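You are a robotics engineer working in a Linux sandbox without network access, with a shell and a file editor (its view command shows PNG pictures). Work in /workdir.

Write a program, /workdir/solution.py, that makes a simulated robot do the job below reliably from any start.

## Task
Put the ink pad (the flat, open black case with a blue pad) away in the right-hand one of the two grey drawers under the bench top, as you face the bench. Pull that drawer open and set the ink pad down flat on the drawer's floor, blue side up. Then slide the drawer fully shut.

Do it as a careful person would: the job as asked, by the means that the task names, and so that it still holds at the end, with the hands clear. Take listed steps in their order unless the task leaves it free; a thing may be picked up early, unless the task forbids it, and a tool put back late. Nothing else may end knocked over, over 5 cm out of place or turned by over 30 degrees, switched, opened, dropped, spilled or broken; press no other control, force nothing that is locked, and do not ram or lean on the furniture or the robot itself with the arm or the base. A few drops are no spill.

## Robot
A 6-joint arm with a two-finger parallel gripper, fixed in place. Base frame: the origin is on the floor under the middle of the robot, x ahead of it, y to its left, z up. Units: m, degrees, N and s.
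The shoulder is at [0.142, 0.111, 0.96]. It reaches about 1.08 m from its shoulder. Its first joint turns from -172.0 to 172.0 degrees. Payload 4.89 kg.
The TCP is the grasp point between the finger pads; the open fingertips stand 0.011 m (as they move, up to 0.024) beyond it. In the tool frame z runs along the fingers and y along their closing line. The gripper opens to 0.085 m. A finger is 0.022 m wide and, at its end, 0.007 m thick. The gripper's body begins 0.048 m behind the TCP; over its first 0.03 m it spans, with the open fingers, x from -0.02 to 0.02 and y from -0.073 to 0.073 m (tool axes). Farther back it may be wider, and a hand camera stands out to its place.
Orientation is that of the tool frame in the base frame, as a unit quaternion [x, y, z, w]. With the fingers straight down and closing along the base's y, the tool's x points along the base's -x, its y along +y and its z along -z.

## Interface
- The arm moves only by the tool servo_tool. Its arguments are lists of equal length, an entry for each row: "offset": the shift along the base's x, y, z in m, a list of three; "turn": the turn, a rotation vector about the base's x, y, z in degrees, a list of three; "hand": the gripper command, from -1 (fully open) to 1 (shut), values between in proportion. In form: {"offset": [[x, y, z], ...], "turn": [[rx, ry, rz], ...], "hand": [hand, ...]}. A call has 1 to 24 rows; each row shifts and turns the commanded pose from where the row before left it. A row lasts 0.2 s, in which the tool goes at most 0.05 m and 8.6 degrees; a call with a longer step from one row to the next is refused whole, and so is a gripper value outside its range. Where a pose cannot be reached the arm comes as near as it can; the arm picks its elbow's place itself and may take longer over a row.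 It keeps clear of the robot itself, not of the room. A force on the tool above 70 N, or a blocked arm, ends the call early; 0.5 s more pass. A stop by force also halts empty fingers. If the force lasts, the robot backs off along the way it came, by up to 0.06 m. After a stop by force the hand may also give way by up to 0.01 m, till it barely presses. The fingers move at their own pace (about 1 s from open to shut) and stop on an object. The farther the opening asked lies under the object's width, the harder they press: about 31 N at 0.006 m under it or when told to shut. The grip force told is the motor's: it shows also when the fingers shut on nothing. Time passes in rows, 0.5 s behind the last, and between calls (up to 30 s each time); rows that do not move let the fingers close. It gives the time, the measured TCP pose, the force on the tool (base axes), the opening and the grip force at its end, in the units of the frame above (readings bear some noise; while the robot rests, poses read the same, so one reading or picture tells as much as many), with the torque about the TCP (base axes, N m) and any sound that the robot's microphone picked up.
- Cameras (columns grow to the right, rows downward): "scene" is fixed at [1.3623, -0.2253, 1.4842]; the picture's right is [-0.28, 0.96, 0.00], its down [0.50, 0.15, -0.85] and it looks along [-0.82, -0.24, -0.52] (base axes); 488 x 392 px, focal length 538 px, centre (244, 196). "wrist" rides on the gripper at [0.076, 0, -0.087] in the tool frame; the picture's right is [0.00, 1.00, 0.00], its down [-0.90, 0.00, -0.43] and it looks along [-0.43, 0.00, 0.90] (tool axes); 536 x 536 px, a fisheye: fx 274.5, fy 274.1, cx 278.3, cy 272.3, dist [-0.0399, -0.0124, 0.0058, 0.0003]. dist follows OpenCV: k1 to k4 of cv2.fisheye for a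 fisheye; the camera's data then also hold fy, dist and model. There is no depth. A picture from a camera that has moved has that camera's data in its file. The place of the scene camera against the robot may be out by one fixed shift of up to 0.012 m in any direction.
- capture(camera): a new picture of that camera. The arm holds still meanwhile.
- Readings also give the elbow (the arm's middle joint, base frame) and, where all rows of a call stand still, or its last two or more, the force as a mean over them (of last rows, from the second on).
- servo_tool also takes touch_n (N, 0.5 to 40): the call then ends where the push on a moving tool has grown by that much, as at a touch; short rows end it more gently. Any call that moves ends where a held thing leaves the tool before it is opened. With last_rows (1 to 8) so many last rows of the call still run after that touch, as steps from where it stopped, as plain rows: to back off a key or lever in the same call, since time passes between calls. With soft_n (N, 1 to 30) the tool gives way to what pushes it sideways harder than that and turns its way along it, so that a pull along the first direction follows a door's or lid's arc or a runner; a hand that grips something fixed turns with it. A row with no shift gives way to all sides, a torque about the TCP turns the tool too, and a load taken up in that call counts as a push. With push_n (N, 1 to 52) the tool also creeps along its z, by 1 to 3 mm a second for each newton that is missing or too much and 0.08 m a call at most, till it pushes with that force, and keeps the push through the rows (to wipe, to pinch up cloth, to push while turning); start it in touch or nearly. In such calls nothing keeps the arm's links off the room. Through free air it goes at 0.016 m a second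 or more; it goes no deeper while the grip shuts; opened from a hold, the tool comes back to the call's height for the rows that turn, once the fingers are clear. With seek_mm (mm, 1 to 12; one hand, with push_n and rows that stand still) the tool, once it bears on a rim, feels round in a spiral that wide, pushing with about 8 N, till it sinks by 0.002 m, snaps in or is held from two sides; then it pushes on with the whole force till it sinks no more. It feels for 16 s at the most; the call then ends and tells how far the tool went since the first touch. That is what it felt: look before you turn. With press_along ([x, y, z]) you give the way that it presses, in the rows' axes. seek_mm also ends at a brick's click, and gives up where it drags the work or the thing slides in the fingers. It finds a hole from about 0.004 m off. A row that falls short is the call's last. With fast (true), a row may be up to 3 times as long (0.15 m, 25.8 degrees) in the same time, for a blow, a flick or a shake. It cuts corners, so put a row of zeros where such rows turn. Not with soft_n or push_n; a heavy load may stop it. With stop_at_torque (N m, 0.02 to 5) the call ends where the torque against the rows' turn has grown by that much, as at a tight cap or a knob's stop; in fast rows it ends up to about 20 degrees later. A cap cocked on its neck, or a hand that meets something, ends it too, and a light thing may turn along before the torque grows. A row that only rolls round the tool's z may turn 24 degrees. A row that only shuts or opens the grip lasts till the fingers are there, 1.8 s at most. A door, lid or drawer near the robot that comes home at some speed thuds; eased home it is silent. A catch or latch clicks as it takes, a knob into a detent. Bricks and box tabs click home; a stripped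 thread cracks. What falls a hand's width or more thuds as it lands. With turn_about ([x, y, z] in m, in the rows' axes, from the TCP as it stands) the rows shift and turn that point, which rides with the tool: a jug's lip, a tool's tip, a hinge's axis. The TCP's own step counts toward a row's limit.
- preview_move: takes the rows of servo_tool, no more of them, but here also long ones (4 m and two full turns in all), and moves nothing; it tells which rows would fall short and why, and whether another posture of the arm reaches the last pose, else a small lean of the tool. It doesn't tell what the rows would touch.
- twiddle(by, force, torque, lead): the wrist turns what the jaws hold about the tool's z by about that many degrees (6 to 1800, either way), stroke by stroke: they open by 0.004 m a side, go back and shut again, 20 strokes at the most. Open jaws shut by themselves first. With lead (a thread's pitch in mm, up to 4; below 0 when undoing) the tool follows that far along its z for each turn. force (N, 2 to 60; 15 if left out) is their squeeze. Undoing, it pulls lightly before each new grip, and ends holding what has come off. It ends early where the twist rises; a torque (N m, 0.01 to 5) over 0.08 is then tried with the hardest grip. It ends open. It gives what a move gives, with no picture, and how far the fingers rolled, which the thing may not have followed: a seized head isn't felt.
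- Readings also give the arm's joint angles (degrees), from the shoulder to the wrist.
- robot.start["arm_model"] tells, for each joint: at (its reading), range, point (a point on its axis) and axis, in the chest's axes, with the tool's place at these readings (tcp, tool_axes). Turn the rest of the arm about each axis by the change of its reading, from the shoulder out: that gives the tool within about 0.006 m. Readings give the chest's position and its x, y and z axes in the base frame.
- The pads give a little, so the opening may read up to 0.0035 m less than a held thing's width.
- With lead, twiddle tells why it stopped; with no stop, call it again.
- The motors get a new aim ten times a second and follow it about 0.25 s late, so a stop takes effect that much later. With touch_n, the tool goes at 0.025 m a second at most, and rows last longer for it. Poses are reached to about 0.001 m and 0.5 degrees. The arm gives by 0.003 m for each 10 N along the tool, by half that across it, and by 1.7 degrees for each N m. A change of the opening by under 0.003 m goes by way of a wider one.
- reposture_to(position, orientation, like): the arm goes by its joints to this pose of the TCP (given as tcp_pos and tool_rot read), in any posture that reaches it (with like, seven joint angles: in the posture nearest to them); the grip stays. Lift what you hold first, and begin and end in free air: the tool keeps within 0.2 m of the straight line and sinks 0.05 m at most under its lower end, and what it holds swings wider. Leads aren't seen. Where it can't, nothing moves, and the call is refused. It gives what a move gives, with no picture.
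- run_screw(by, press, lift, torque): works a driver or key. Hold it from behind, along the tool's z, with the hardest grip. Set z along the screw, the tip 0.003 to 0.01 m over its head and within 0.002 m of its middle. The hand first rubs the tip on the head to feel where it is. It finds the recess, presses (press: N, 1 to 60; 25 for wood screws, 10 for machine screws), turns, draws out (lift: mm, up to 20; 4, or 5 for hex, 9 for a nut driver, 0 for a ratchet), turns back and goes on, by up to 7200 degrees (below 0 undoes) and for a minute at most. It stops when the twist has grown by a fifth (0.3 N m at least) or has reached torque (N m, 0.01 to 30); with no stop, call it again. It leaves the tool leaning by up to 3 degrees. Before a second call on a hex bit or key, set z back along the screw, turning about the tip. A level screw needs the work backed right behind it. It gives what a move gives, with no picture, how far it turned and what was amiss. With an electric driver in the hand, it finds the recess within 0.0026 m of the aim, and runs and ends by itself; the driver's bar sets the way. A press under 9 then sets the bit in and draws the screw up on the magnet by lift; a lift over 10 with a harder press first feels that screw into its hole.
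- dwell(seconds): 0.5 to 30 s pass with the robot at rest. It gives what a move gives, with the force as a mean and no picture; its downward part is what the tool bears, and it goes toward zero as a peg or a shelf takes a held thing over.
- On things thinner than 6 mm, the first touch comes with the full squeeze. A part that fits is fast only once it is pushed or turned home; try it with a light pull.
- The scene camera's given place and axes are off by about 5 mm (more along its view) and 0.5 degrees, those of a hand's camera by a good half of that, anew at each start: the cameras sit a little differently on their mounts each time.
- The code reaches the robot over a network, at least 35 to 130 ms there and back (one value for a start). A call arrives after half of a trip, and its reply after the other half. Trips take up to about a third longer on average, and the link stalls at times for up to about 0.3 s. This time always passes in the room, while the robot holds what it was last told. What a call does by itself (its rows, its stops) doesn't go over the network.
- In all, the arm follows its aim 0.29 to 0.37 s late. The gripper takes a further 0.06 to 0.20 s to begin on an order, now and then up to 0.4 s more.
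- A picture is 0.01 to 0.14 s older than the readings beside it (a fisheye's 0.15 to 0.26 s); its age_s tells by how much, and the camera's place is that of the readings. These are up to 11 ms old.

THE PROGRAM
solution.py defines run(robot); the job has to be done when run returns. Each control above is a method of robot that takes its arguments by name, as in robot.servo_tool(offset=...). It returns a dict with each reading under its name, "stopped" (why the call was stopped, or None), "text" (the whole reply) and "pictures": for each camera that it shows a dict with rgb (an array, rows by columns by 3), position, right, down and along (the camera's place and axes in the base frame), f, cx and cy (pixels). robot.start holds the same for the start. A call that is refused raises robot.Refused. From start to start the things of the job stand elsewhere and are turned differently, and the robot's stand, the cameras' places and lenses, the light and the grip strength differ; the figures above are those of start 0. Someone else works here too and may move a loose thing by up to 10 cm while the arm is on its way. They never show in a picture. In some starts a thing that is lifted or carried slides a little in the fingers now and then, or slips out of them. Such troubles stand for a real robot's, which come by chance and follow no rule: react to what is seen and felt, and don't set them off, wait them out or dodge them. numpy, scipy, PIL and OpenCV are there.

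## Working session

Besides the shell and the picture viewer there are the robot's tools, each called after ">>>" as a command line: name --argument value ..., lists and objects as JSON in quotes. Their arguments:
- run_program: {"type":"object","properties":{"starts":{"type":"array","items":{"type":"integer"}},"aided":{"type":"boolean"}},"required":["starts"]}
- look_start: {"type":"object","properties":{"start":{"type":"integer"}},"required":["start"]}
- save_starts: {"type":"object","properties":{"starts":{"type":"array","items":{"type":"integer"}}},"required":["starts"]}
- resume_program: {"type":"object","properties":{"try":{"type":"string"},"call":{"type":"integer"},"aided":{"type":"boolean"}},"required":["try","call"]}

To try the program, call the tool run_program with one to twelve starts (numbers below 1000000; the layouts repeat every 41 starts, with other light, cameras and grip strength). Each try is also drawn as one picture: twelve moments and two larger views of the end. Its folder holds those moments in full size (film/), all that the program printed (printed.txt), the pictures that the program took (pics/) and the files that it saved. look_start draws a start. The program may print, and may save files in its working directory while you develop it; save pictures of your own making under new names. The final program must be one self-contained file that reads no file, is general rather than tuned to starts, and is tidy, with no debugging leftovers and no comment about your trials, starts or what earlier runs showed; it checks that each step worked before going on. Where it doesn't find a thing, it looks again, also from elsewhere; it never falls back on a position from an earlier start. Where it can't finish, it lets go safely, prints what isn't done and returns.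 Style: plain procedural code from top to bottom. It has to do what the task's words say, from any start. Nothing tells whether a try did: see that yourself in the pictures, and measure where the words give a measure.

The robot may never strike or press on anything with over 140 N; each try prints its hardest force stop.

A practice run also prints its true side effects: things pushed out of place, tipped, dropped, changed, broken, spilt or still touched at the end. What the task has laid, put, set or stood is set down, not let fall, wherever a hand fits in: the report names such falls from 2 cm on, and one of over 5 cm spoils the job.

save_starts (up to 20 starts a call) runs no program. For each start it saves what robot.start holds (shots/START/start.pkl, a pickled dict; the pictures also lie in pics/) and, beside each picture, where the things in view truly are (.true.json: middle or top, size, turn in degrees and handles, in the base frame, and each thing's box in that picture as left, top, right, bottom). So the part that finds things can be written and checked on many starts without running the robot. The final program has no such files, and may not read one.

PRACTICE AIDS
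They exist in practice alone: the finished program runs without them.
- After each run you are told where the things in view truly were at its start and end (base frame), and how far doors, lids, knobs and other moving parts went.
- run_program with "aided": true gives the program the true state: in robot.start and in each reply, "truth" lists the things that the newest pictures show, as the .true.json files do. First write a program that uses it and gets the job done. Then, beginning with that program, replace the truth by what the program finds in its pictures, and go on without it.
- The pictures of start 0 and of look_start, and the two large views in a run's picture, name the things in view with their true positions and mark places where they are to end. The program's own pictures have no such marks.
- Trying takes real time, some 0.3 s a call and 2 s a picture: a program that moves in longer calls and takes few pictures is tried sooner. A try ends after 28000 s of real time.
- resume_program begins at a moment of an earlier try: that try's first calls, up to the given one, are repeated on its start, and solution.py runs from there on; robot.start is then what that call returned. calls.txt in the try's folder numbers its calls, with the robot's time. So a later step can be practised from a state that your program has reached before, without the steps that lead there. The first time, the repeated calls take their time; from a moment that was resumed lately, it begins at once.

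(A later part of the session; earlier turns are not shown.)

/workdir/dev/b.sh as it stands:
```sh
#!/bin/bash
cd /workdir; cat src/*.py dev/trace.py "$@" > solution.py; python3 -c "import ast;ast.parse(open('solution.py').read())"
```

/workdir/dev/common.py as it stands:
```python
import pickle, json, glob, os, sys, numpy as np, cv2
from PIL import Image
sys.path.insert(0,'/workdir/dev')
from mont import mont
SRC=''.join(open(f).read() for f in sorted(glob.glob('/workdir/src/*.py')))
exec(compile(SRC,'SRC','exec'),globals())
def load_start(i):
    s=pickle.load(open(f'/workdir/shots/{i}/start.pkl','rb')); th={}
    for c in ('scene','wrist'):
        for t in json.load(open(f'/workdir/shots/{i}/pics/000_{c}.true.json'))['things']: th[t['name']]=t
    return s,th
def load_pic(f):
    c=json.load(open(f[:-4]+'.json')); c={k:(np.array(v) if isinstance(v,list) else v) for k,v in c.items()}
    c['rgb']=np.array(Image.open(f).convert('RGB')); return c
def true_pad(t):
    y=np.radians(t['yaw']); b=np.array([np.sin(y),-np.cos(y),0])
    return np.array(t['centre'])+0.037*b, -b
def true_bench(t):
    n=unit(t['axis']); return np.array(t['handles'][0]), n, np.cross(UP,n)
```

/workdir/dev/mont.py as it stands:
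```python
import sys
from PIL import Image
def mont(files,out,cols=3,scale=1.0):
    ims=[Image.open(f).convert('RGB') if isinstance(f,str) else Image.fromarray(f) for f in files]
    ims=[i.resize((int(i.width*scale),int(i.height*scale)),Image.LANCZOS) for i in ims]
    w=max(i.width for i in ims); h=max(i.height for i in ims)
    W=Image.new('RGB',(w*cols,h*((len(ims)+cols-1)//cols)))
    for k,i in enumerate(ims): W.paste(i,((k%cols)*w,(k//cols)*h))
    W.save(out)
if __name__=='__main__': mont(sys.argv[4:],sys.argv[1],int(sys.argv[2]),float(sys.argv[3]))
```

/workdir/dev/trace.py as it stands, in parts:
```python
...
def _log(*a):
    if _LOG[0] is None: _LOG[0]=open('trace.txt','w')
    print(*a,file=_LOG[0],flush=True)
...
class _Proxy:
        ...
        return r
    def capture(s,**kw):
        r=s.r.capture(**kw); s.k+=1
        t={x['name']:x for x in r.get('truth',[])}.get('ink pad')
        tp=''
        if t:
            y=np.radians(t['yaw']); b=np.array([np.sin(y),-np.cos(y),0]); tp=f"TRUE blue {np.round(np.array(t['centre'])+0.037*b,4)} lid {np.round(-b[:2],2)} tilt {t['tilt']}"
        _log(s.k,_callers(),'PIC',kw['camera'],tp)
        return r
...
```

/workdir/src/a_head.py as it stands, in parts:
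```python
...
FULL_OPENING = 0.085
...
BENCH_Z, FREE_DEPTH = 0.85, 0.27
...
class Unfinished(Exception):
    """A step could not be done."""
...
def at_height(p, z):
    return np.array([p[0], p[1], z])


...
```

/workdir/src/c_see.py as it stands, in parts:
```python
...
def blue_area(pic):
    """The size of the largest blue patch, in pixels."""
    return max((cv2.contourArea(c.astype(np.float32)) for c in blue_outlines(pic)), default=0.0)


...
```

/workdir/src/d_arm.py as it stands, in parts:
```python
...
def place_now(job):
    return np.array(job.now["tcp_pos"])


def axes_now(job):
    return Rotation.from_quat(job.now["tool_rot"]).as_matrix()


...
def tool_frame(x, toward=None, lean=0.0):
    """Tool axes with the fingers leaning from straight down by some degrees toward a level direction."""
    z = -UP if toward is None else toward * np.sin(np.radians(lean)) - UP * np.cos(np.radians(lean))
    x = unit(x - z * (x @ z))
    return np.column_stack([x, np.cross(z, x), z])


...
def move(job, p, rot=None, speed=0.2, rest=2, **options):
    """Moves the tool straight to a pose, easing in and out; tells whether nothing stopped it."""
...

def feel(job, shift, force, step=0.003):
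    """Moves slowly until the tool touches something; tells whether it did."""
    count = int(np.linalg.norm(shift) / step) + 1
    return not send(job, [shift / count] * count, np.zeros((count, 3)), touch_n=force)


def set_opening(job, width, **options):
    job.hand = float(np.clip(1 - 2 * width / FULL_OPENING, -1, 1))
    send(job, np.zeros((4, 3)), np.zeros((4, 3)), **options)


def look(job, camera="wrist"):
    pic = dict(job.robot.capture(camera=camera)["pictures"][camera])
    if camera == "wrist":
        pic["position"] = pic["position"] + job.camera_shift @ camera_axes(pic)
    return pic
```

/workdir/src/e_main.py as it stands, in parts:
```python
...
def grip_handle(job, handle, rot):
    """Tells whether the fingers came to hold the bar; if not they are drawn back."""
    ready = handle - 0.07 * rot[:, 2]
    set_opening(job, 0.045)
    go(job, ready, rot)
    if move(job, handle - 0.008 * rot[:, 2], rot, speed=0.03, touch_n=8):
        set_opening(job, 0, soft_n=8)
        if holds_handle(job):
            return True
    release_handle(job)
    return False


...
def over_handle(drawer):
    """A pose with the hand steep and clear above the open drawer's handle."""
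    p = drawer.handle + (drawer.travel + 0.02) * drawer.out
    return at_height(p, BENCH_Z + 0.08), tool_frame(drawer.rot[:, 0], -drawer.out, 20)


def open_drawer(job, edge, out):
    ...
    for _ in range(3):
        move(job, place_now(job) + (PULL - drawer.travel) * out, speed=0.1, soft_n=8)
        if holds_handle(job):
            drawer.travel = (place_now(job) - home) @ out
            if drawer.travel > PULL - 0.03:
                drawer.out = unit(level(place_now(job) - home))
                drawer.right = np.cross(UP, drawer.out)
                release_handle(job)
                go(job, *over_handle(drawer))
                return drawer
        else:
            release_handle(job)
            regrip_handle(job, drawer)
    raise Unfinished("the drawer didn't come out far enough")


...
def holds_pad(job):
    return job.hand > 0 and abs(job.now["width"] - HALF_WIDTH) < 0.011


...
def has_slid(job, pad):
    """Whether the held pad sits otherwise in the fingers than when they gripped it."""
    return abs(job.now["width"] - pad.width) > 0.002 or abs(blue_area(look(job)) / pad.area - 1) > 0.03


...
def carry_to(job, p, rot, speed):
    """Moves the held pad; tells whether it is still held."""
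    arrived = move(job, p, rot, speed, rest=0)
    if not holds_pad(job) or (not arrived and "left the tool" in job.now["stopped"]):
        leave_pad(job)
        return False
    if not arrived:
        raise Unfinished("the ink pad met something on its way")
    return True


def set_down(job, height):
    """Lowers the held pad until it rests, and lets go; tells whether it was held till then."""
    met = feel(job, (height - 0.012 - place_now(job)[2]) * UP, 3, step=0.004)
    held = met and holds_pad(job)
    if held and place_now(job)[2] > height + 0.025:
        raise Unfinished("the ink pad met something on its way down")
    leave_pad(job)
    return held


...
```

```bash
cd /workdir; head -8 runs/013_start33/trace.txt | cut -c1-200; cd dev; python3 - <<'E'
from common import *
import collections
c=collections.defaultdict(list)
for i in range(41):
    s,th=load_start(i); c[tuple(np.round(s['joint angles'],-1))].append(i)
    if i in (33,0,3,34): print(i,s['tcp_pos'],s['tool_rot'],s['joint angles'],s['chest position'],s['chest axes'],s['pictures']['scene']['position'])
print(dict(c))
E
```

```text
1 overviews<find_bench PIC scene TRUE blue [ 0.5458 -0.5877  0.858 ] lid [ 0.57 -0.82] tilt 0
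   = find_bench (array([ 0.5424, -0.5921, 0.8645]), array([ 0.4333, -0.5917, 0.85 ]), array([-1. , 0.0041, 0. ])) (0.14s)
2 go<high_view t 3.3 [0.2325, -0.5896, 1.0001] F [0.3, -0.1, 0.2] w 0.0855 J [-95, 15, 95, 109, 68, -95]  
3 high_view<find_handle PIC wrist TRUE blue [ 0.5458 -0.5877  0.858 ] lid [ 0.57 -0.82] tilt 0
   = camera_error [ 0.001 0.0027 -0.004 ] (0.24s)
4 go<find_handle t 6.5 [0.212, -0.591, 0.8197] F [0.2, 0.2, -0.2] w 0.0855 J [-106, 33, 107, 122, 42, -114]  
5 find_handle<open_drawer PIC wrist TRUE blue [ 0.5458 -0.5877  0.858 ] lid [ 0.57 -0.82] tilt 0
   = find_handle [ 0.4204 -0.59 0.7311] (0.71s)
0 [0.5252, -0.179, 1.102] [0.0, 1.0, 0.0, 0.0] [-36.6, -1.3, 0.0, 97.3, 96.0, 90.0, -36.6] [0.0001, 0.0001, 0.9601] [[1.0, -0.0004, 0.0], [0.0004, 1.0, 0.0], [0.0, 0.0, 1.0]] [ 1.3623 -0.2253  1.4842]
3 [0.3595, -0.3216, 1.1344] [0.0, 1.0, 0.0, 0.0] [-64.8, -10.0, 0.0, 100.3, 90.3, 90.0, -64.8] [0.0002, -0.0001, 0.9599] [[1.0, 0.0002, 0.0], [-0.0002, 1.0, 0.0], [0.0, 0.0, 1.0]] [0.4515 0.5234 1.633 ]
33 [-0.0382, -0.5268, 1.1126] [0.0, 1.0, 0.0, -0.001] [-115.0, 3.8, 0.0, 90.6, 94.4, 90.0, -115.0] [-0.0001, 0.0, 0.9598] [[1.0, -0.0002, 0.0], [0.0002, 1.0, 0.0], [0.0, 0.0, 1.0]] [ 0.4796 -1.4934  1.405 ]
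34 [0.5575, -0.0592, 1.0725] [0.0, 1.0, 0.0, 0.0] [-22.3, -0.4, 0.0, 100.8, 100.4, 90.0, -22.3] [-0.0002, 0.0, 0.96] [[1.0, 0.0, 0.0], [0.0, 1.0, 0.0], [0.0, 0.0, 1.0]] [1.0632 0.4095 1.7574]
{(np.float64(-40.0), np.float64(-0.0), np.float64(0.0), np.float64(100.0), np.float64(100.0), np.float64(90.0), np.float64(-40.0)): [0, 17, 32, 37], (np.float64(-80.0), np.float64(-10.0), np.float64(0.0), np.float64(110.0), np.float64(100.0), np.float64(90.0), np.float64(-80.0)): [1], (np.float64(-50.0), np.float64(-20.0), np.float64(0.0), np.float64(110.0), np.float64(90.0), np.float64(90.0), np.float64(-50.0)): [2], (np.float64(-60.0), np.float64(-10.0), np.float64(0.0), np.float64(100.0), np.float64(90.0), np.float64(90.0), np.float64(-60.0)): [3, 4, 14, 16], (np.float64(20.0), np.float64(-10.0), np.float64(0.0), np.float64(110.0), np.float64(100.0), np.float64(90.0), np.float64(20.0)): [5], (np.float64(-60.0), np.float64(10.0), np.float64(0.0), np.float64(90.0), np.float64(100.0), np.float64(90.0), np.float64(-60.0)): [6], (np.float64(-0.0), np.float64(10.0), np.float64(0.0), np.float64(90.0), np.float64(100.0), np.float64(90.0), np.float64(-0.0)): [7], (np.float64(20.0), np.float64(10.0), np.float64(0.0), np.float64(80.0), np.float64(90.0), np.float64(90.0), np.float64(20.0)): [8], (np.float64(-110.0), np.float64(0.0), np.float64(0.0), np.float64(90.0), np.float64(100.0), np.float64(90.0), np.float64(-110.0)): [9], (np.float64(-80.0), np.float64(-10.0), np.float64(0.0), np.float64(100.0), np.float64(90.0), np.float64(90.0), np.float64(-80.0)): [10, 40], (np.float64(-30.0), np.float64(10.0), np.float64(0.0), np.float64(90.0), np.float64(90.0), np.float64(90.0), np.float64(-30.0)): [11], (np.float64(20.0), np.float64(-10.0), np.float64(0.0), np.float64(100.0), np.float64(90.0), np.float64(90.0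), np.float64(20.0)): [12], (np.float64(-80.0), np.float64(0.0), np.float64(0.0), np.float64(90.0), np.float64(90.0), np.float64(90.0), np.float64(-80.0)): [13, 20], (np.float64(-50.0), np.float64(-10.0), np.float64(0.0), np.float64(100.0), np.float64(100.0), np.float64(90.0), np.float64(-50.0)): [15], (np.float64(-110.0), np.float64(0.0), np.float64(0.0), np.float64(100.0), np.float64(100.0), np.float64(90.0), np.float64(-110.0)): [18], (np.float64(-50.0), np.float64(-0.0), np.float64(0.0), np.float64(90.0), np.float64(90.0), np.float64(90.0), np.float64(-50.0)): [19], (np.float64(-100.0), np.float64(-0.0), np.float64(0.0), np.float64(100.0), np.float64(100.0), np.float64(90.0), np.float64(-100.0)): [21], (np.float64(-40.0), np.float64(-0.0), np.float64(0.0), np.float64(90.0), np.float64(90.0), np.float64(90.0), np.float64(-40.0)): [22, 35], (np.float64(-10.0), np.float64(0.0), np.float64(0.0), np.float64(90.0), np.float64(90.0), np.float64(90.0), np.float64(-10.0)): [23, 30], (np.float64(-50.0), np.float64(0.0), np.float64(0.0), np.float64(100.0), np.float64(100.0), np.float64(90.0), np.float64(-50.0)): [24], (np.float64(-100.0), np.float64(-0.0), np.float64(0.0), np.float64(100.0), np.float64(90.0), np.float64(90.0), np.float64(-100.0)): [25], (np.float64(-100.0), np.float64(-10.0), np.float64(0.0), np.float64(100.0), np.float64(90.0), np.float64(90.0), np.float64(-100.0)): [26], (np.float64(0.0), np.float64(0.0), np.float64(0.0), np.float64(100.0), np.float64(100.0), np.float64(90.0), np.float64(0.0)): [27], (np.float64(-30.0), np.float64(-10.0), np.float64(0.0), np.float64(110.0), np.float64(100.0), np.float64(90.0), np.float64(-30.0)): [28], (np.float64(-50.0), np.float64(-20.0), np.float64(0.0), np.float64(120.0), np.float64(100.0), np.float64(90.0), np.float64(-50.0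)): [29], (np.float64(-20.0), np.float64(-0.0), np.float64(0.0), np.float64(100.0), np.float64(100.0), np.float64(90.0), np.float64(-20.0)): [31, 34], (np.float64(-120.0), np.float64(0.0), np.float64(0.0), np.float64(90.0), np.float64(90.0), np.float64(90.0), np.float64(-120.0)): [33], (np.float64(0.0), np.float64(10.0), np.float64(0.0), np.float64(90.0), np.float64(90.0), np.float64(90.0), np.float64(0.0)): [36], (np.float64(20.0), np.float64(-10.0), np.float64(0.0), np.float64(110.0), np.float64(90.0), np.float64(90.0), np.float64(20.0)): [38], (np.float64(-70.0), np.float64(0.0), np.float64(0.0), np.float64(100.0), np.float64(100.0), np.float64(90.0), np.float64(-70.0)): [39]}
```

```bash
cd /workdir; python3 - <<'E'
s=open('src/d_arm.py').read()
a=s.index("def go("); b=s.index("def feel(")
s=s[:a]+'''def lost_hold(job):
    """Whether the last move ended because a held thing left the fingers."""
    return "left the tool" in (job.now["stopped"] or "")


def go(job, p, rot=None, speed=0.2, must_arrive=True):
    """A move through free air."""
    for _ in range(3):
        ended = move(job, p, rot, speed)
        if not ended and not lost_hold(job):
            raise Unfinished("the hand met something on its way")
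        if ended and (np.linalg.norm(place_now(job) - p) < 0.01 or not must_arrive):
            return
    raise Unfinished("the arm can't reach a place that it needs")


def go_round(job, p, rot, free_line):
    """A move through free air that swings out along a free line if the robot's own stand is in the way."""
    here, axes = place_now(job), axes_now(job)
    away = free_line * np.sign((p - job.arm.points[0]) @ free_line)
    turn = Rotation.from_matrix(rot @ axes.T).as_rotvec(degrees=True).tolist()
    for swing in (0.0, 0.12, 0.2):
        offsets = np.array([swing * away, p - here, -swing * away]).tolist()
        verdict = job.robot.preview_move(offset=offsets, turn=[[0, 0, 0], turn, [0, 0, 0]], hand=[job.hand] * 3)
        if "would fall short" not in verdict:
            if swing:
                go(job, here + swing * away, axes)
                go(job, p + swing * away, rot)
            break
    go(job, p, rot)


'''+s[b:]
open('src/d_arm.py','w').write(s)
s=open('src/e_main.py').read()
s=s.replace('''    go(job, ready, rot)
    if move(''','''    go_round(job, ready, rot, rot[:, 0])
    if move(''')
s=s.replace("                go(job, *over_handle(drawer))\n","                go_round(job, *over_handle(drawer), drawer.right)\n")
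s=s.replace('''    """A pose with the hand steep and clear above the open drawer's handle."""
    p = drawer.handle + (drawer.travel + 0.02) * drawer.out
    return at_height(p, BENCH_Z + 0.08), tool_frame(drawer.rot[:, 0], -drawer.out, 20)''','''    """A pose with the hand upright and clear above the open drawer's handle."""
    return at_height(drawer.handle + drawer.travel * drawer.out, BENCH_Z + 0.08), tool_frame(drawer.rot[:, 0])''')
s=s.replace('''    if not holds_pad(job) or (not arrived and "left the tool" in job.now["stopped"]):''','''    if lost_hold(job) or not holds_pad(job):''')
s=s.replace('''    held = met and holds_pad(job)''','''    held = met and holds_pad(job) and not lost_hold(job)''')
s=s.replace('''    """Whether the held pad sits otherwise in the fingers than when they gripped it."""
    return abs(job.now["width"] - pad.width) > 0.002 or abs(blue_area(look(job)) / pad.area - 1) > 0.03
''','''    """Whether the held pad has shifted in the fingers since the last look at it."""
    before, pad.area = pad.area, blue_area(look(job))
    return abs(job.now["width"] - pad.width) > 0.002 or abs(pad.area - before) > 0.045 * before
''')
open('src/e_main.py','w').write(s)
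s=open('dev/trace.py').read()
s=s.replace("    def capture(s,","""    def preview_move(s,**kw):
        r=s.r.preview_move(**kw); s.k+=1; _log(s.k,'preview',r['text'][:120]); return r
    def capture(s,""")
open('dev/trace.py','w').write(s)
E
dev/b.sh
```

```text
(no output)
```

>>> run_program --starts '[33,74,9,18,19,20,21,22,23,24,26,28]' --aided true

```text
start 33: the program ran to its end; ended at 123 s after 64 calls; force stops 0; side effects: none; picture: runs/015_start33/film.png
truly, at the start (base frame, m): right bench drawer middle [0.622, -0.589, 0.691], slid to 0.0 (shut 0.0, open 0.38); ink pad middle [0.567, -0.618, 0.858], turned -145.0 degrees
truly, at the end (base frame, m): right bench drawer middle [0.622, -0.589, 0.691], slid to -0.0 (shut 0.0, open 0.38)
truly, parts that move: right bench drawer slides from 0 (shut) to 380 (open) mm: 0 at the start, 0 to 318.3 on the way, -0 at the end
Done: the ink pad lies in the right-hand drawer, and the drawer is shut.

start 74: the program ran to its end; ended at 115 s after 60 calls; force stops 0; side effects: none; picture: runs/015_start74/film.png
truly, at the start (base frame, m): right bench drawer middle [0.622, -0.589, 0.691], slid to 0.0 (shut 0.0, open 0.38); ink pad middle [0.567, -0.618, 0.858], turned -145.0 degrees
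truly, at the end (base frame, m): right bench drawer middle [0.622, -0.589, 0.691], slid to 0.0 (shut 0.0, open 0.38)
truly, parts that move: right bench drawer slides from 0 (shut) to 380 (open) mm: 0 at the start, 0 to 319.3 on the way, 0 at the end
Done: the ink pad lies in the right-hand drawer, and the drawer is shut.

start 9: the program ran to its end; ended at 105 s after 50 calls; force stops 0; side effects: none; picture: runs/015_start9/film.png
truly, at the start (base frame, m): right bench drawer middle [0.611, -0.822, 0.691], slid to 0.0 (shut 0.0, open 0.38); ink pad middle [0.46, -0.742, 0.858], turned -179.0 degrees
truly, at the end (base frame, m): right bench drawer middle [0.611, -0.822, 0.691], slid to -0.0 (shut 0.0, open 0.38)
truly, parts that move: right bench drawer slides from 0 (shut) to 380 (open) mm: 0 at the start, 0 to 318.7 on the way, -0 at the end
Done: the ink pad lies in the right-hand drawer, and the drawer is shut.

start 18: the program ran to its end; ended at 127 s after 63 calls; force stops 0; side effects: none; picture: runs/015_start18/film.png
truly, at the start (base frame, m): right bench drawer middle [0.611, -0.872, 0.691], slid to 0.0 (shut 0.0, open 0.38); ink pad middle [0.534, -0.841, 0.858], turned -94.0 degrees
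truly, at the end (base frame, m): right bench drawer middle [0.611, -0.872, 0.691], slid to -0.0 (shut 0.0, open 0.38)
truly, parts that move: right bench drawer slides from 0 (shut) to 380 (open) mm: 0 at the start, 0 to 320.3 on the way, -0 at the end
Done: the ink pad lies in the right-hand drawer, and the drawer is shut.

start 19: the program ran to its end; ended at 126 s after 62 calls; force stops 0; side effects: none; picture: runs/015_start19/film.png
truly, at the start (base frame, m): right bench drawer middle [0.611, -0.823, 0.691], slid to 0.0 (shut 0.0, open 0.38); ink pad middle [0.607, -0.75, 0.858], turned -145.0 degrees
truly, at the end (base frame, m): right bench drawer middle [0.611, -0.823, 0.691], slid to -0.0 (shut 0.0, open 0.38)
truly, parts that move: right bench drawer slides from 0 (shut) to 380 (open) mm: 0 at the start, 0 to 318.7 on the way, -0 at the end
Done: the ink pad lies in the right-hand drawer, and the drawer is shut.

start 20: the program ran to its end; ended at 150 s after 78 calls; force stops 0; side effects: none; picture: runs/015_start20/film.png
truly, at the start (base frame, m): right bench drawer middle [0.561, -0.822, 0.691], slid to 0.0 (shut 0.0, open 0.38); ink pad middle [0.489, -0.797, 0.858], turned -118.0 degrees
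truly, at the end (base frame, m): right bench drawer middle [0.561, -0.822, 0.691], slid to 0.0 (shut 0.0, open 0.38)
truly, parts that move: right bench drawer slides from 0 (shut) to 380 (open) mm: 0 at the start, 0 to 319.2 on the way, 0 at the end
Done: the ink pad lies in the right-hand drawer, and the drawer is shut.

start 21: the program ran to its end; ended at 105 s after 50 calls; force stops 0; side effects: none; picture: runs/015_start21/film.png
truly, at the start (base frame, m): right bench drawer middle [0.661, -0.822, 0.691], slid to 0.0 (shut 0.0, open 0.38); ink pad middle [0.527, -0.773, 0.858], turned -138.0 degrees
truly, at the end (base frame, m): right bench drawer middle [0.661, -0.822, 0.691], slid to 0.0 (shut 0.0, open 0.38)
truly, parts that move: right bench drawer slides from 0 (shut) to 380 (open) mm: 0 at the start, 0 to 318.1 on the way, 0 at the end
Done: the ink pad lies in the right-hand drawer, and the drawer is shut.

start 22: the program ran to its end; ended at 131 s after 69 calls; force stops 0; side effects: none; picture: runs/015_start22/film.png
truly, at the start (base frame, m): right bench drawer middle [0.661, -0.822, 0.691], slid to 0.0 (shut 0.0, open 0.38); ink pad middle [0.552, -0.779, 0.858], turned -36.0 degrees
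truly, at the end (base frame, m): right bench drawer middle [0.661, -0.822, 0.691], slid to -0.0 (shut 0.0, open 0.38)
truly, parts that move: right bench drawer slides from 0 (shut) to 380 (open) mm: 0 at the start, 0 to 318.9 on the way, -0 at the end
Done: the ink pad lies in the right-hand drawer, and the drawer is shut.

start 23: the program ran to its end; ended at 136 s after 74 calls; force stops 0; side effects: none; picture: runs/015_start23/film.png
truly, at the start (base frame, m): right bench drawer middle [1.049, -0.184, 0.691], slid to 0.0 (shut 0.0, open 0.38); ink pad middle [0.943, -0.229, 0.858], turned 179.0 degrees
truly, at the end (base frame, m): right bench drawer middle [1.049, -0.184, 0.691], slid to 0.0 (shut 0.0, open 0.38)
truly, parts that move: right bench drawer slides from 0 (shut) to 380 (open) mm: 0 at the start, 0 to 318.5 on the way, 0 at the end
Done: the ink pad lies in the right-hand drawer, and the drawer is shut.

start 24: the program ran to its end; ended at 109 s after 52 calls; force stops 0; side effects: none; picture: runs/015_start24/film.png
truly, at the start (base frame, m): right bench drawer middle [0.561, -0.772, 0.691], slid to 0.0 (shut 0.0, open 0.38); ink pad middle [0.473, -0.758, 0.858], turned -94.0 degrees
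truly, at the end (base frame, m): right bench drawer middle [0.561, -0.772, 0.691], slid to 0.0 (shut 0.0, open 0.38)
truly, parts that move: right bench drawer slides from 0 (shut) to 380 (open) mm: 0 at the start, 0 to 319.5 on the way, 0 at the end
Done: the ink pad lies in the right-hand drawer, and the drawer is shut.

start 26: the program ran to its end; ended at 109 s after 52 calls; force stops 0; side effects: none; picture: runs/015_start26/film.png
truly, at the start (base frame, m): right bench drawer middle [0.611, -0.772, 0.691], slid to 0.0 (shut 0.0, open 0.38); ink pad middle [0.574, -0.672, 0.858], turned -110.0 degrees
truly, at the end (base frame, m): right bench drawer middle [0.611, -0.772, 0.691], slid to -0.0 (shut 0.0, open 0.38)
truly, parts that move: right bench drawer slides from 0 (shut) to 380 (open) mm: 0 at the start, 0 to 320.1 on the way, -0 at the end
Done: the ink pad lies in the right-hand drawer, and the drawer is shut.

start 28: the program ran to its end; ended at 108 s after 56 calls; force stops 0; side effects: none; picture: runs/015_start28/film.png
truly, at the start (base frame, m): right bench drawer middle [1.049, -0.114, 0.691], slid to 0.0 (shut 0.0, open 0.38); ink pad middle [0.94, -0.198, 0.858], turned -159.0 degrees
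truly, at the end (base frame, m): right bench drawer middle [1.049, -0.114, 0.691], slid to 0.0 (shut 0.0, open 0.38)
truly, parts that move: right bench drawer slides from 0 (shut) to 380 (open) mm: 0 at the start, 0 to 318.7 on the way, 0 at the end
Done: the ink pad lies in the right-hand drawer, and the drawer is shut.
```

```bash
cd /workdir; python3 dev/sum.py 015; grep -E -A3 'preview' runs/015_start33/trace.txt | cut -c1-170 | head -24
```

```text
015_start9 w0.0093 h z0.8649 w0.0762 down0.6716/w0.0762 carry:True w0.0094 |  blue [ 0.539 -0.482  0.661] lid [-0. -1.] tilt 0
015_start18 w0.0095 DRAG0.08 h h z0.8648 w0.076 down0.6787/w0.0724 carry:True w0.0095 shut_drawer:thud |  blue [ 0.54  -0.531  0.661] lid [ 0. -1.] tilt 0
015_start19 w0.0093 DRAG0.04 h h z0.8648 w0.0761 down0.6714/w0.0761 carry:True w0.0096 |  blue [ 0.608 -0.483  0.661] lid [-0. -1.] tilt 0
015_start20 w0.0096 h h z0.8642 w0.0759 SLID down0.8771/w0.0729 carry:False h z0.8651 w0.076 down0.6820/w0.073 carry:True w0.0099 |  blue [ 0.492 -0.483  0.661] lid [-0. -1.] tilt 0
015_start21 w0.0097 h z0.8643 w0.076 down0.6707/w0.076 carry:True w0.0095 |  blue [ 0.5924 -0.481   0.661 ] lid [ 0.02 -1.  ] tilt 0
015_start22 w0.0093 DRAG0.07 h h h z0.8647 w0.0761 down0.6716/w0.0761 carry:True w0.0095 |  blue [ 0.5894 -0.518   0.661 ] lid [0.02 1.  ] tilt 0
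015_start23 w0.0096 h z0.8650 w0.076 SLID down0.8800/w0.0729 carry:False h h z0.8646 w0.0762 down0.6713/w0.0762 carry:True w0.0095 |  blue [0.7548 0.0062 0.661 ] lid [ 0.71 -0.71] tilt 0
015_start24 w0.0097 h z0.8652 w0.0758 down0.6803/w0.0728 carry:True w0.0093 |  blue [ 0.489 -0.433  0.661] lid [ 0. -1.] tilt 0
015_start26 w0.0097 h z0.8646 w0.0761 down0.6714/w0.0761 carry:True w0.0096 |  blue [ 0.5764 -0.428   0.661 ] lid [ 0.02 -1.  ] tilt 0
015_start28 w0.0095 h h z0.8663 w0.0759 down0.6728/w0.0759 carry:True w0.0097 |  blue [0.7608 0.0742 0.661 ] lid [ 0.71 -0.71] tilt 0
015_start33 w0.0096 h h z0.8645 w0.0759 down0.6714/w0.0759 carry:True w0.0095 |  blue [ 0.278 -0.658  0.661] lid [1. 0.] tilt 0
015_start74 w0.0096 h z0.8652 w0.0761 down0.6722/w0.0761 carry:True w0.0095 |  blue [ 0.318 -0.62   0.661] lid [-1.  0.] tilt 0
7 preview every row is in reach
8 go<go_round t 12.5 [0.3562, -0.5895, 0.7553] F [0.0, -0.1, 0.3] w 0.0452 J [-96, 51, 106, 142, 20, -16]  
9 grip_handle<open_drawer t 16.2 [0.4135, -0.5895, 0.7343] F [-0.1, -0.0, 0.3] w 0.0452 J [-90, 57, 103, 158, 19, -2]  
10 set_opening<grip_handle t 18.5 [0.4133, -0.5894, 0.7338] F [-1.0, -0.0, -0.1] w 0.0096 J [-90, 57, 103, 158, 19, -2]  
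--
15 preview would fall short: row 2, 3 (row 2: the arm would meet the robot's body; short by 0.172 m and 64.0 degrees; another postu
16 preview every row is in reach
17 go<go_round t 32.3 [0.0392, -0.7051, 0.7561] F [0.2, -0.2, 0.3] w 0.0851 J [-119, 60, 68, 75, 35, -59]  
18 go<go_round t 35.6 [0.1024, -0.7111, 0.928] F [-0.2, 0.1, 0.1] w 0.0851 J [-97, 33, 78, 111, 90, -7]  
19 go<go_round t 38.0 [0.0996, -0.5899, 0.9308] F [-0.0, 0.4, -0.0] w 0.0851 J [-99, 18, 100, 119, 90, -8]  
--
52 preview would fall short: row 2, 3 (row 2: the arm would meet the robot's body; short by 0.13 m and 50.0 degrees; another postur
53 preview every row is in reach
54 go<go_round t 94.1 [0.1024, -0.7051, 0.9295] F [-0.2, -0.2, 0.2] w 0.045 J [-97, 32, 78, 111, 90, -7]  
55 go<go_round t 97.4 [0.0377, -0.7104, 0.7557] F [0.2, -0.1, 0.1] w 0.045 J [-119, 61, 67, 74, 34, -58]  
56 go<go_round t 99.7 [0.0335, -0.5882, 0.7557] F [-0.0, 0.2, -0.1] w 0.045 J [-125, 50, 90, 83, 39, -64]  
```

>>> run_program --starts '[29,31,32,35,36,37,38,39,40,68,71,49]' --aided true

```text
start 29: the program ran to its end; ended at 113 s after 57 calls; force stops 0; side effects: none; picture: runs/016_start29/film.png
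truly, at the start (base frame, m): right bench drawer middle [0.611, -0.772, 0.691], slid to 0.0 (shut 0.0, open 0.38); ink pad middle [0.561, -0.657, 0.858], turned 7.0 degrees
truly, at the end (base frame, m): right bench drawer middle [0.611, -0.772, 0.691], slid to 0.0 (shut 0.0, open 0.38)
truly, parts that move: right bench drawer slides from 0 (shut) to 380 (open) mm: 0 at the start, 0 to 317.8 on the way, 0 at the end
Done: the ink pad lies in the right-hand drawer, and the drawer is shut.

start 31: the program ran to its end; ended at 132 s after 63 calls; force stops 0; side effects: none; picture: runs/016_start31/film.png
truly, at the start (base frame, m): right bench drawer middle [0.611, -0.822, 0.691], slid to 0.0 (shut 0.0, open 0.38); ink pad middle [0.551, -0.812, 0.858], turned -116.0 degrees
truly, at the end (base frame, m): right bench drawer middle [0.611, -0.822, 0.691], slid to 0.0 (shut 0.0, open 0.38)
truly, parts that move: right bench drawer slides from 0 (shut) to 380 (open) mm: 0 at the start, 0 to 318.7 on the way, 0 at the end
Done: the ink pad lies in the right-hand drawer, and the drawer is shut.

start 32: the program ran to its end; ended at 106 s after 52 calls; force stops 0; side effects: none; picture: runs/016_start32/film.png
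truly, at the start (base frame, m): right bench drawer middle [0.561, -0.823, 0.691], slid to 0.0 (shut 0.0, open 0.38); ink pad middle [0.367, -0.816, 0.858], turned 127.0 degrees
truly, at the end (base frame, m): right bench drawer middle [0.561, -0.823, 0.691], slid to 0.0 (shut 0.0, open 0.38)
truly, parts that move: right bench drawer slides from 0 (shut) to 380 (open) mm: 0 at the start, 0 to 319.4 on the way, 0 at the end
Done: the ink pad lies in the right-hand drawer, and the drawer is shut.

start 35: the program ran to its end; ended at 103 s after 50 calls; force stops 0; side effects: none; picture: runs/016_start35/film.png
truly, at the start (base frame, m): right bench drawer middle [0.611, -0.823, 0.691], slid to 0.0 (shut 0.0, open 0.38); ink pad middle [0.423, -0.754, 0.858], turned 138.0 degrees
truly, at the end (base frame, m): right bench drawer middle [0.611, -0.823, 0.691], slid to -0.0 (shut 0.0, open 0.38)
truly, parts that move: right bench drawer slides from 0 (shut) to 380 (open) mm: 0 at the start, 0 to 319.7 on the way, -0 at the end
Done: the ink pad lies in the right-hand drawer, and the drawer is shut.

start 36: the program ran to its end; ended at 107 s after 67 calls; force stops 0; side effects: ink pad tipped; ink pad was dropped, not set down; ink pad was let fall 21 cm into its place; picture: runs/016_start36/film.png
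truly, at the start (base frame, m): right bench drawer middle [1.014, -0.149, 0.691], slid to 0.0 (shut 0.0, open 0.38); ink pad middle [0.93, -0.202, 0.858], turned -152.0 degrees
truly, at the end (base frame, m): right bench drawer middle [0.789, 0.076, 0.691], slid to 0.3185 (shut 0.0, open 0.38); ink pad middle [0.746, 0.04, 0.661], turned -137.0 degrees; right bench drawer inside top [0.851, 0.014, 0.653], turned -135.0 degrees
truly, parts that move: right bench drawer slides from 0 (shut) to 380 (open) mm: 0 at the start, 0 to 318.6 on the way, 318.5 at the end
Not done: set the ink pad down in it, shut the drawer (the ink pad wasn't seen lying blue side up on the bench or in the drawer).

start 37: the program ran to its end; ended at 103 s after 50 calls; force stops 0; side effects: none; picture: runs/016_start37/film.png
truly, at the start (base frame, m): right bench drawer middle [0.661, -0.873, 0.691], slid to 0.0 (shut 0.0, open 0.38); ink pad middle [0.48, -0.816, 0.858], turned 151.0 degrees
truly, at the end (base frame, m): right bench drawer middle [0.661, -0.873, 0.691], slid to 0.0 (shut 0.0, open 0.38)
truly, parts that move: right bench drawer slides from 0 (shut) to 380 (open) mm: 0 at the start, 0 to 318.6 on the way, 0 at the end
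Done: the ink pad lies in the right-hand drawer, and the drawer is shut.

start 38: the program ran to its end; ended at 110 s after 52 calls; force stops 0; side effects: none; picture: runs/016_start38/film.png
truly, at the start (base frame, m): right bench drawer middle [0.943, -0.22, 0.691], slid to 0.0 (shut 0.0, open 0.38); ink pad middle [0.849, -0.268, 0.858], turned -52.0 degrees
truly, at the end (base frame, m): right bench drawer middle [0.943, -0.22, 0.691], slid to -0.0 (shut 0.0, open 0.38)
truly, parts that move: right bench drawer slides from 0 (shut) to 380 (open) mm: 0 at the start, 0 to 319.9 on the way, -0 at the end
Done: the ink pad lies in the right-hand drawer, and the drawer is shut.

start 39: the program ran to its end; ended at 109 s after 52 calls; force stops 0; side effects: none; picture: runs/016_start39/film.png
truly, at the start (base frame, m): right bench drawer middle [0.611, -0.822, 0.691], slid to 0.0 (shut 0.0, open 0.38); ink pad middle [0.458, -0.754, 0.858], turned 53.0 degrees
truly, at the end (base frame, m): right bench drawer middle [0.611, -0.822, 0.691], slid to 0.0 (shut 0.0, open 0.38)
truly, parts that move: right bench drawer slides from 0 (shut) to 380 (open) mm: 0 at the start, 0 to 319 on the way, 0 at the end
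Done: the ink pad lies in the right-hand drawer, and the drawer is shut.

start 40: the program ran to its end; ended at 106 s after 54 calls; force stops 0; side effects: none; picture: runs/016_start40/film.png
truly, at the start (base frame, m): right bench drawer middle [0.661, -0.872, 0.691], slid to 0.0 (shut 0.0, open 0.38); ink pad middle [0.518, -0.851, 0.858], turned 176.0 degrees
truly, at the end (base frame, m): right bench drawer middle [0.661, -0.872, 0.691], slid to 0.0 (shut 0.0, open 0.38)
truly, parts that move: right bench drawer slides from 0 (shut) to 380 (open) mm: 0 at the start, 0 to 319.1 on the way, 0 at the end
Done: the ink pad lies in the right-hand drawer, and the drawer is shut.

start 68: the program ran to its end; ended at 132 s after 63 calls; force stops 0; side effects: none; picture: runs/016_start68/film.png
truly, at the start (base frame, m): right bench drawer middle [1.085, -0.149, 0.691], slid to 0.0 (shut 0.0, open 0.38); ink pad middle [1.025, -0.182, 0.858], turned 136.0 degrees
truly, at the end (base frame, m): right bench drawer middle [1.085, -0.149, 0.691], slid to 0.0 (shut 0.0, open 0.38)
truly, parts that move: right bench drawer slides from 0 (shut) to 380 (open) mm: 0 at the start, 0 to 318.4 on the way, 0 at the end
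Done: the ink pad lies in the right-hand drawer, and the drawer is shut.

start 71: the program ran to its end; ended at 147 s after 72 calls; force stops 0; side effects: none; picture: runs/016_start71/film.png
truly, at the start (base frame, m): right bench drawer middle [1.049, -0.184, 0.691], slid to 0.0 (shut 0.0, open 0.38); ink pad middle [1.036, -0.17, 0.858], turned -40.0 degrees
truly, at the end (base frame, m): right bench drawer middle [1.049, -0.184, 0.691], slid to 0.0 (shut 0.0, open 0.38)
truly, parts that move: right bench drawer slides from 0 (shut) to 380 (open) mm: 0 at the start, 0 to 319.2 on the way, 0 at the end; left bench drawer slides from 0 (shut) to 380 (open) mm: 0 at the start, 0 to 0 on the way, 0 at the end
Done: the ink pad lies in the right-hand drawer, and the drawer is shut.

start 49: the program ran to its end; ended at 145 s after 79 calls; force stops 0; side effects: none; picture: runs/016_start49/film.png
truly, at the start (base frame, m): right bench drawer middle [0.979, -0.184, 0.691], slid to 0.0 (shut 0.0, open 0.38); ink pad middle [0.815, -0.238, 0.858], turned -4.0 degrees
truly, at the end (base frame, m): right bench drawer middle [0.979, -0.184, 0.691], slid to -0.0 (shut 0.0, open 0.38)
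truly, parts that move: right bench drawer slides from 0 (shut) to 380 (open) mm: 0 at the start, 0 to 320.2 on the way, -0 at the end
Done: the ink pad lies in the right-hand drawer, and the drawer is shut.
```

```bash
cd /workdir; python3 dev/sum.py 016; sed -n '/set_opening<grip_pad/,$p' runs/016_start36/trace.txt | cut -c1-200 | head -50
```

```text
016_start29 w0.0096 h h z0.8647 w0.0759 down0.6716/w0.0759 carry:True w0.0097 shut_drawer:thud |  blue [ 0.54  -0.471  0.661] lid [-0.  1.] tilt 0
016_start31 w0.0095 DRAG0.10 h h z0.8645 w0.076 down0.6712/w0.076 carry:True w0.0094 shut_drawer:thud |  blue [ 0.552 -0.483  0.661] lid [ 0. -1.] tilt 0
016_start32 w0.0096 h z0.8645 w0.0761 down0.6716/w0.0761 carry:True w0.0095 |  blue [ 0.4896 -0.481   0.661 ] lid [-0.02 -1.  ] tilt 0
016_start35 w0.0096 h z0.8647 w0.0758 down0.6717/w0.0758 carry:True w0.0096 |  blue [ 0.5406 -0.481   0.661 ] lid [-0.02 -1.  ] tilt 0
016_start36 w0.0096 h z0.8644 w0.0758 LEFT@31 carry:False h z0.8648 w0.0761 LEFT@48 carry:False none none none none none none none none none none |  blue [0.7208 0.0671 0.661 ] lid [ 0.68 -0.73] tilt 180
016_start37 w0.0097 h z0.8655 w0.0758 down0.6724/w0.0758 carry:True w0.0096 |  blue [ 0.591 -0.532  0.661] lid [-0. -1.] tilt 0
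016_start38 w0.0095 h z0.8646 w0.076 down0.6711/w0.076 carry:True w0.0095 |  blue [ 0.6528 -0.0278  0.661 ] lid [ 0.71 -0.71] tilt 0
016_start39 w0.0097 h z0.8645 w0.0762 down0.6812/w0.0726 carry:True w0.0094 |  blue [ 0.542 -0.517  0.661] lid [-0.  1.] tilt 0
016_start40 w0.0096 DRAG0.09 h h z0.8655 w0.0759 down0.6725/w0.0759 carry:True w0.0095 |  blue [ 0.591 -0.533  0.661] lid [-0. -1.] tilt 0
016_start49 w0.0097 h h z0.8646 w0.0761 SLID down0.8795/w0.0729 carry:False h z0.8648 w0.076 down0.6716/w0.076 carry:True w0.0095 |  blue [ 0.7182 -0.0232  0.661 ] lid [-0.71  0.71] tilt 0
016_start68 w0.0098 DRAG0.14 h h z0.8650 w0.076 down0.6717/w0.076 carry:True w0.0096 shut_drawer:thud |  blue [0.7938 0.0442 0.661 ] lid [ 0.71 -0.71] tilt 0
016_start71 w0.0096 DRAG0.11 h DRAG0.16 h h z0.8649 w0.0762 down0.6714/w0.0762 carry:True w0.0096 |  blue [ 0.7992 -0.0052  0.661 ] lid [-0.71  0.71] tilt 0
25 set_opening<grip_pad t 50.1 [0.9161, -0.1729, 0.8685] F [-0.1, 0.2, 2.8] w 0.0758 J [-20, 61, 36, 97, 90, -48]  
26 grip_pad<stow_pad PIC wrist TRUE blue [ 0.9136 -0.1713  0.858 ] lid [ 0.47 -0.88] tilt 0
   = see_pad namespace(centre=array([ 0.914 , -0.1721, 0.8645]), lid=array([ 0.4953, -0.8687, 0. ]), support=0.85, score=np.float64(0.4750463106665716)) (0.03s)
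   = blue_area 29250.0 (0.01s)
   = choose_route 2 (0.03s)
27 carry_to<carry_pad t 51.5 [0.9163, -0.1719, 0.8842] F [0.7, 0.1, -0.7] w 0.0758 J [-20, 61, 33, 94, 90, -48]  
28 has_slid<carry_pad PIC wrist TRUE blue [ 0.9136 -0.1703  0.874 ] lid [ 0.47 -0.88] tilt 0
   = blue_area 29753.0 (0.01s)
   = has_slid False (0.03s)
29 carry_to<carry_pad t 53.6 [0.856, -0.0915, 0.8874] F [-0.5, -0.7, -0.4] w 0.0758 J [-16, 47, 59, 107, 89, -60]  
30 has_slid<carry_pad PIC wrist TRUE blue [ 0.8533 -0.0904  0.877 ] lid [ 0.69 -0.72] tilt 0
   = blue_area 28708.0 (0.01s)
   = has_slid False (0.03s)
31 carry_to<<genexpr> t 55.6 [0.7531, 0.0126, 0.8855] F [0.7, 0.5, -1.5] w 0.0001 J [-10, 33, 85, 118, 89, -55] stopped in row 7: the held thing left the tool; the commande 
32 go<leave_pad t 57.8 [0.7545, 0.0111, 0.9265] F [-0.0, 0.2, 0.2] w 0.0001 J [-10, 31, 82, 113, 89, -55]  
33 set_opening<leave_pad t 60.5 [0.7545, 0.0111, 0.9264] F [0.1, 0.0, 0.2] w 0.085 J [-10, 31, 82, 113, 89, -55]  
   = carry_pad False (0.12s)
34 go<look_at t 63.2 [0.6549, 0.0103, 0.9997] F [-0.2, 0.0, 0.2] w 0.085 J [-12, 10, 102, 122, 87, -13]  
35 look_at<search_pad PIC wrist TRUE blue [ 0.8413 -0.0774  0.858 ] lid [ 0.69 -0.72] tilt 0
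   = see_pad namespace(centre=array([ 0.8415, -0.0764, 0.8645]), lid=array([ 0.7039, -0.7103, 0. ]), support=0.85, score=np.float64(0.3870679111774417)) (0.02s)
36 go<hover t 66.1 [0.8439, -0.0793, 0.9302] F [0.0, 0.0, 0.1] w 0.085 J [-15, 44, 59, 103, 89, -60]  
37 go<hover t 67.8 [0.8439, -0.0786, 0.9106] F [0.1, -0.1, -0.0] w 0.085 J [-15, 44, 61, 106, 90, -60]  
38 hover<grip_pad PIC wrist TRUE blue [ 0.8413 -0.0774  0.858 ] lid [ 0.69 -0.72] tilt 0
   = see_pad namespace(centre=array([ 0.8419, -0.0782, 0.8645]), lid=array([ 0.7041, -0.7101, 0. ]), support=0.85, score=np.float64(0.5195687304885281)) (0.02s)
39 go<grip_pad t 69.9 [0.8439, -0.0801, 0.8848] F [-0.1, 0.1, -0.3] w 0.085 J [-15, 46, 63, 109, 89, -60]  
40 feel<grip_pad t 72.4 [0.8432, -0.0805, 0.8648] F [0.0, 1.1, 0.3] w 0.085 J [-15, 47, 64, 111, 89, -60] stopped in row 10: the force on the tool changed by as much  
41 grip_pad<stow_pad t 73.7 [0.8434, -0.0806, 0.8666] F [-0.8, -0.1, 0.4] w 0.085 J [-15, 46, 64, 111, 89, -60]  
42 set_opening<grip_pad t 75.6 [0.8433, -0.0805, 0.8684] F [-0.3, 0.3, 3.2] w 0.0761 J [-15, 46, 64, 111, 89, -60]  
43 grip_pad<stow_pad PIC wrist TRUE blue [ 0.8423 -0.0774  0.858 ] lid [ 0.69 -0.72] tilt 0
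   = see_pad namespace(centre=array([ 0.8422, -0.0792, 0.8645]), lid=array([ 0.7034, -0.7108, 0. ]), support=0.85, score=np.float64(0.5068276852245656)) (0.02s)
   = blue_area 27581.0 (0.01s)
   = choose_route 2 (0.03s)
44 carry_to<carry_pad t 77.1 [0.8432, -0.0804, 0.8854] F [0.1, 0.0, 0.1] w 0.0761 J [-15, 45, 63, 109, 89, -60]  
45 has_slid<carry_pad PIC wrist TRUE blue [ 0.8423 -0.0774  0.875 ] lid [ 0.69 -0.72] tilt 0
   = blue_area 27919.0 (0.01s)
   = has_slid False (0.02s)
46 carry_to<carry_pad t 78.5 [0.8565, -0.0903, 0.8862] F [-0.7, 0.6, -0.7] w 0.0761 J [-16, 47, 59, 107, 89, -61]  
47 has_slid<carry_pad PIC wrist TRUE blue [ 0.8548 -0.0878  0.876 ] lid [ 0.71 -0.71] tilt 0
   = blue_area 27999.5 (0.01s)
   = has_slid False (0.03s)
48 carry_to<<genexpr> t 81.0 [0.7249, 0.0398, 0.8854] F [0.9, -0.6, 0.1] w 0.0032 J [-8, 30, 90, 121, 90, -52] stopped in row 7: the held thing left the tool; the commande 
49 go<leave_pad t 83.2 [0.725, 0.0396, 0.9254] F [0.1, 0.2, -0.1] w 0.0 J [-8, 27, 88, 116, 90, -52]  
50 set_opening<leave_pad t 86.1 [0.725, 0.0396, 0.9254] F [-0.1, -0.0, 0.1] w 0.0855 J [-8, 27, 88, 116, 90, -52]  
   = carry_pad False (0.11s)
51 go<look_at t 88.9 [0.625, 0.0333, 1.0002] F [0.0, 0.2, 0.1] w 0.0855 J [-11, 6, 107, 123, 87, -14]  
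52 look_at<search_pad PIC wrist TRUE blue [0.7208 0.0671 0.661 ] lid [ 0.68 -0.73] tilt 180
   = see_pad None (0.01s)
53 search_pad<stow_pad PIC scene TRUE blue [0.7208 0.0671 0.661 ] lid [ 0.68 -0.73] tilt 180
   = see_pad None (0.01s)
54 go<look_at t 91.0 [0.6855, 0.0686, 0.9998] F [0.1, 0.2, 0.1] w 0.0855 J [-6, 15, 97, 122, 88, -13]  
```

View /workdir/runs/016_start36/film.png

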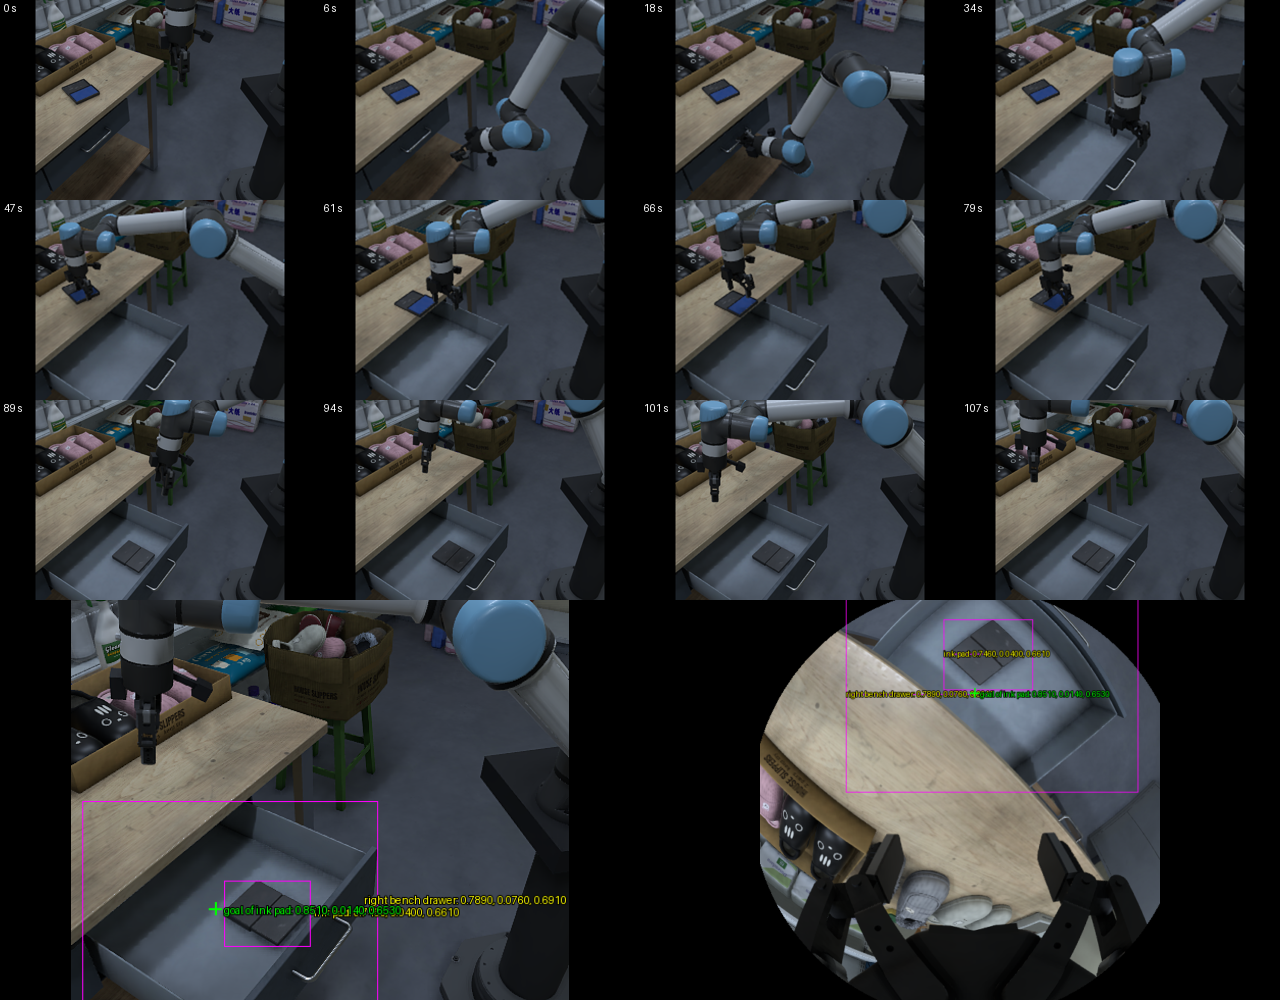

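```bash
cd /workdir; cat > dev/e7.py <<'E'

_carry_to=carry_to; _done=[False]
def carry_to(job,p,rot,speed):
    if p[2]<0.75 and not _done[0]:
        _done[0]=True
        move(job,at_height(p,0.79),rot,speed); set_opening(job,FULL_OPENING); return False
    return _carry_to(job,p,rot,speed)
E
dev/b.sh dev/e7.py
```

```text
(no output)
```

>>> run_program --starts '[12,35]' --aided true

```text
start 12: the program ran to its end; ended at 131 s after 64 calls; force stops 0; side effects: none; picture: runs/017_start12/film.png
truly, at the start (base frame, m): right bench drawer middle [0.943, -0.149, 0.691], slid to 0.0 (shut 0.0, open 0.38); ink pad middle [0.799, -0.218, 0.858], turned 15.0 degrees
truly, at the end (base frame, m): right bench drawer middle [0.943, -0.149, 0.691], slid to 0.0 (shut 0.0, open 0.38)
truly, parts that move: right bench drawer slides from 0 (shut) to 380 (open) mm: 0 at the start, 0 to 318.5 on the way, 0 at the end
Done: the ink pad lies in the right-hand drawer, and the drawer is shut.

start 35: the program ran to its end; ended at 138 s after 70 calls; force stops 0; side effects: none; picture: runs/017_start35/film.png
truly, at the start (base frame, m): right bench drawer middle [0.611, -0.823, 0.691], slid to 0.0 (shut 0.0, open 0.38); ink pad middle [0.423, -0.754, 0.858], turned 138.0 degrees
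truly, at the end (base frame, m): right bench drawer middle [0.611, -0.823, 0.691], slid to -0.0 (shut 0.0, open 0.38)
truly, parts that move: right bench drawer slides from 0 (shut) to 380 (open) mm: 0 at the start, 0 to 319.4 on the way, -0 at the end
Done: the ink pad lies in the right-hand drawer, and the drawer is shut.
```

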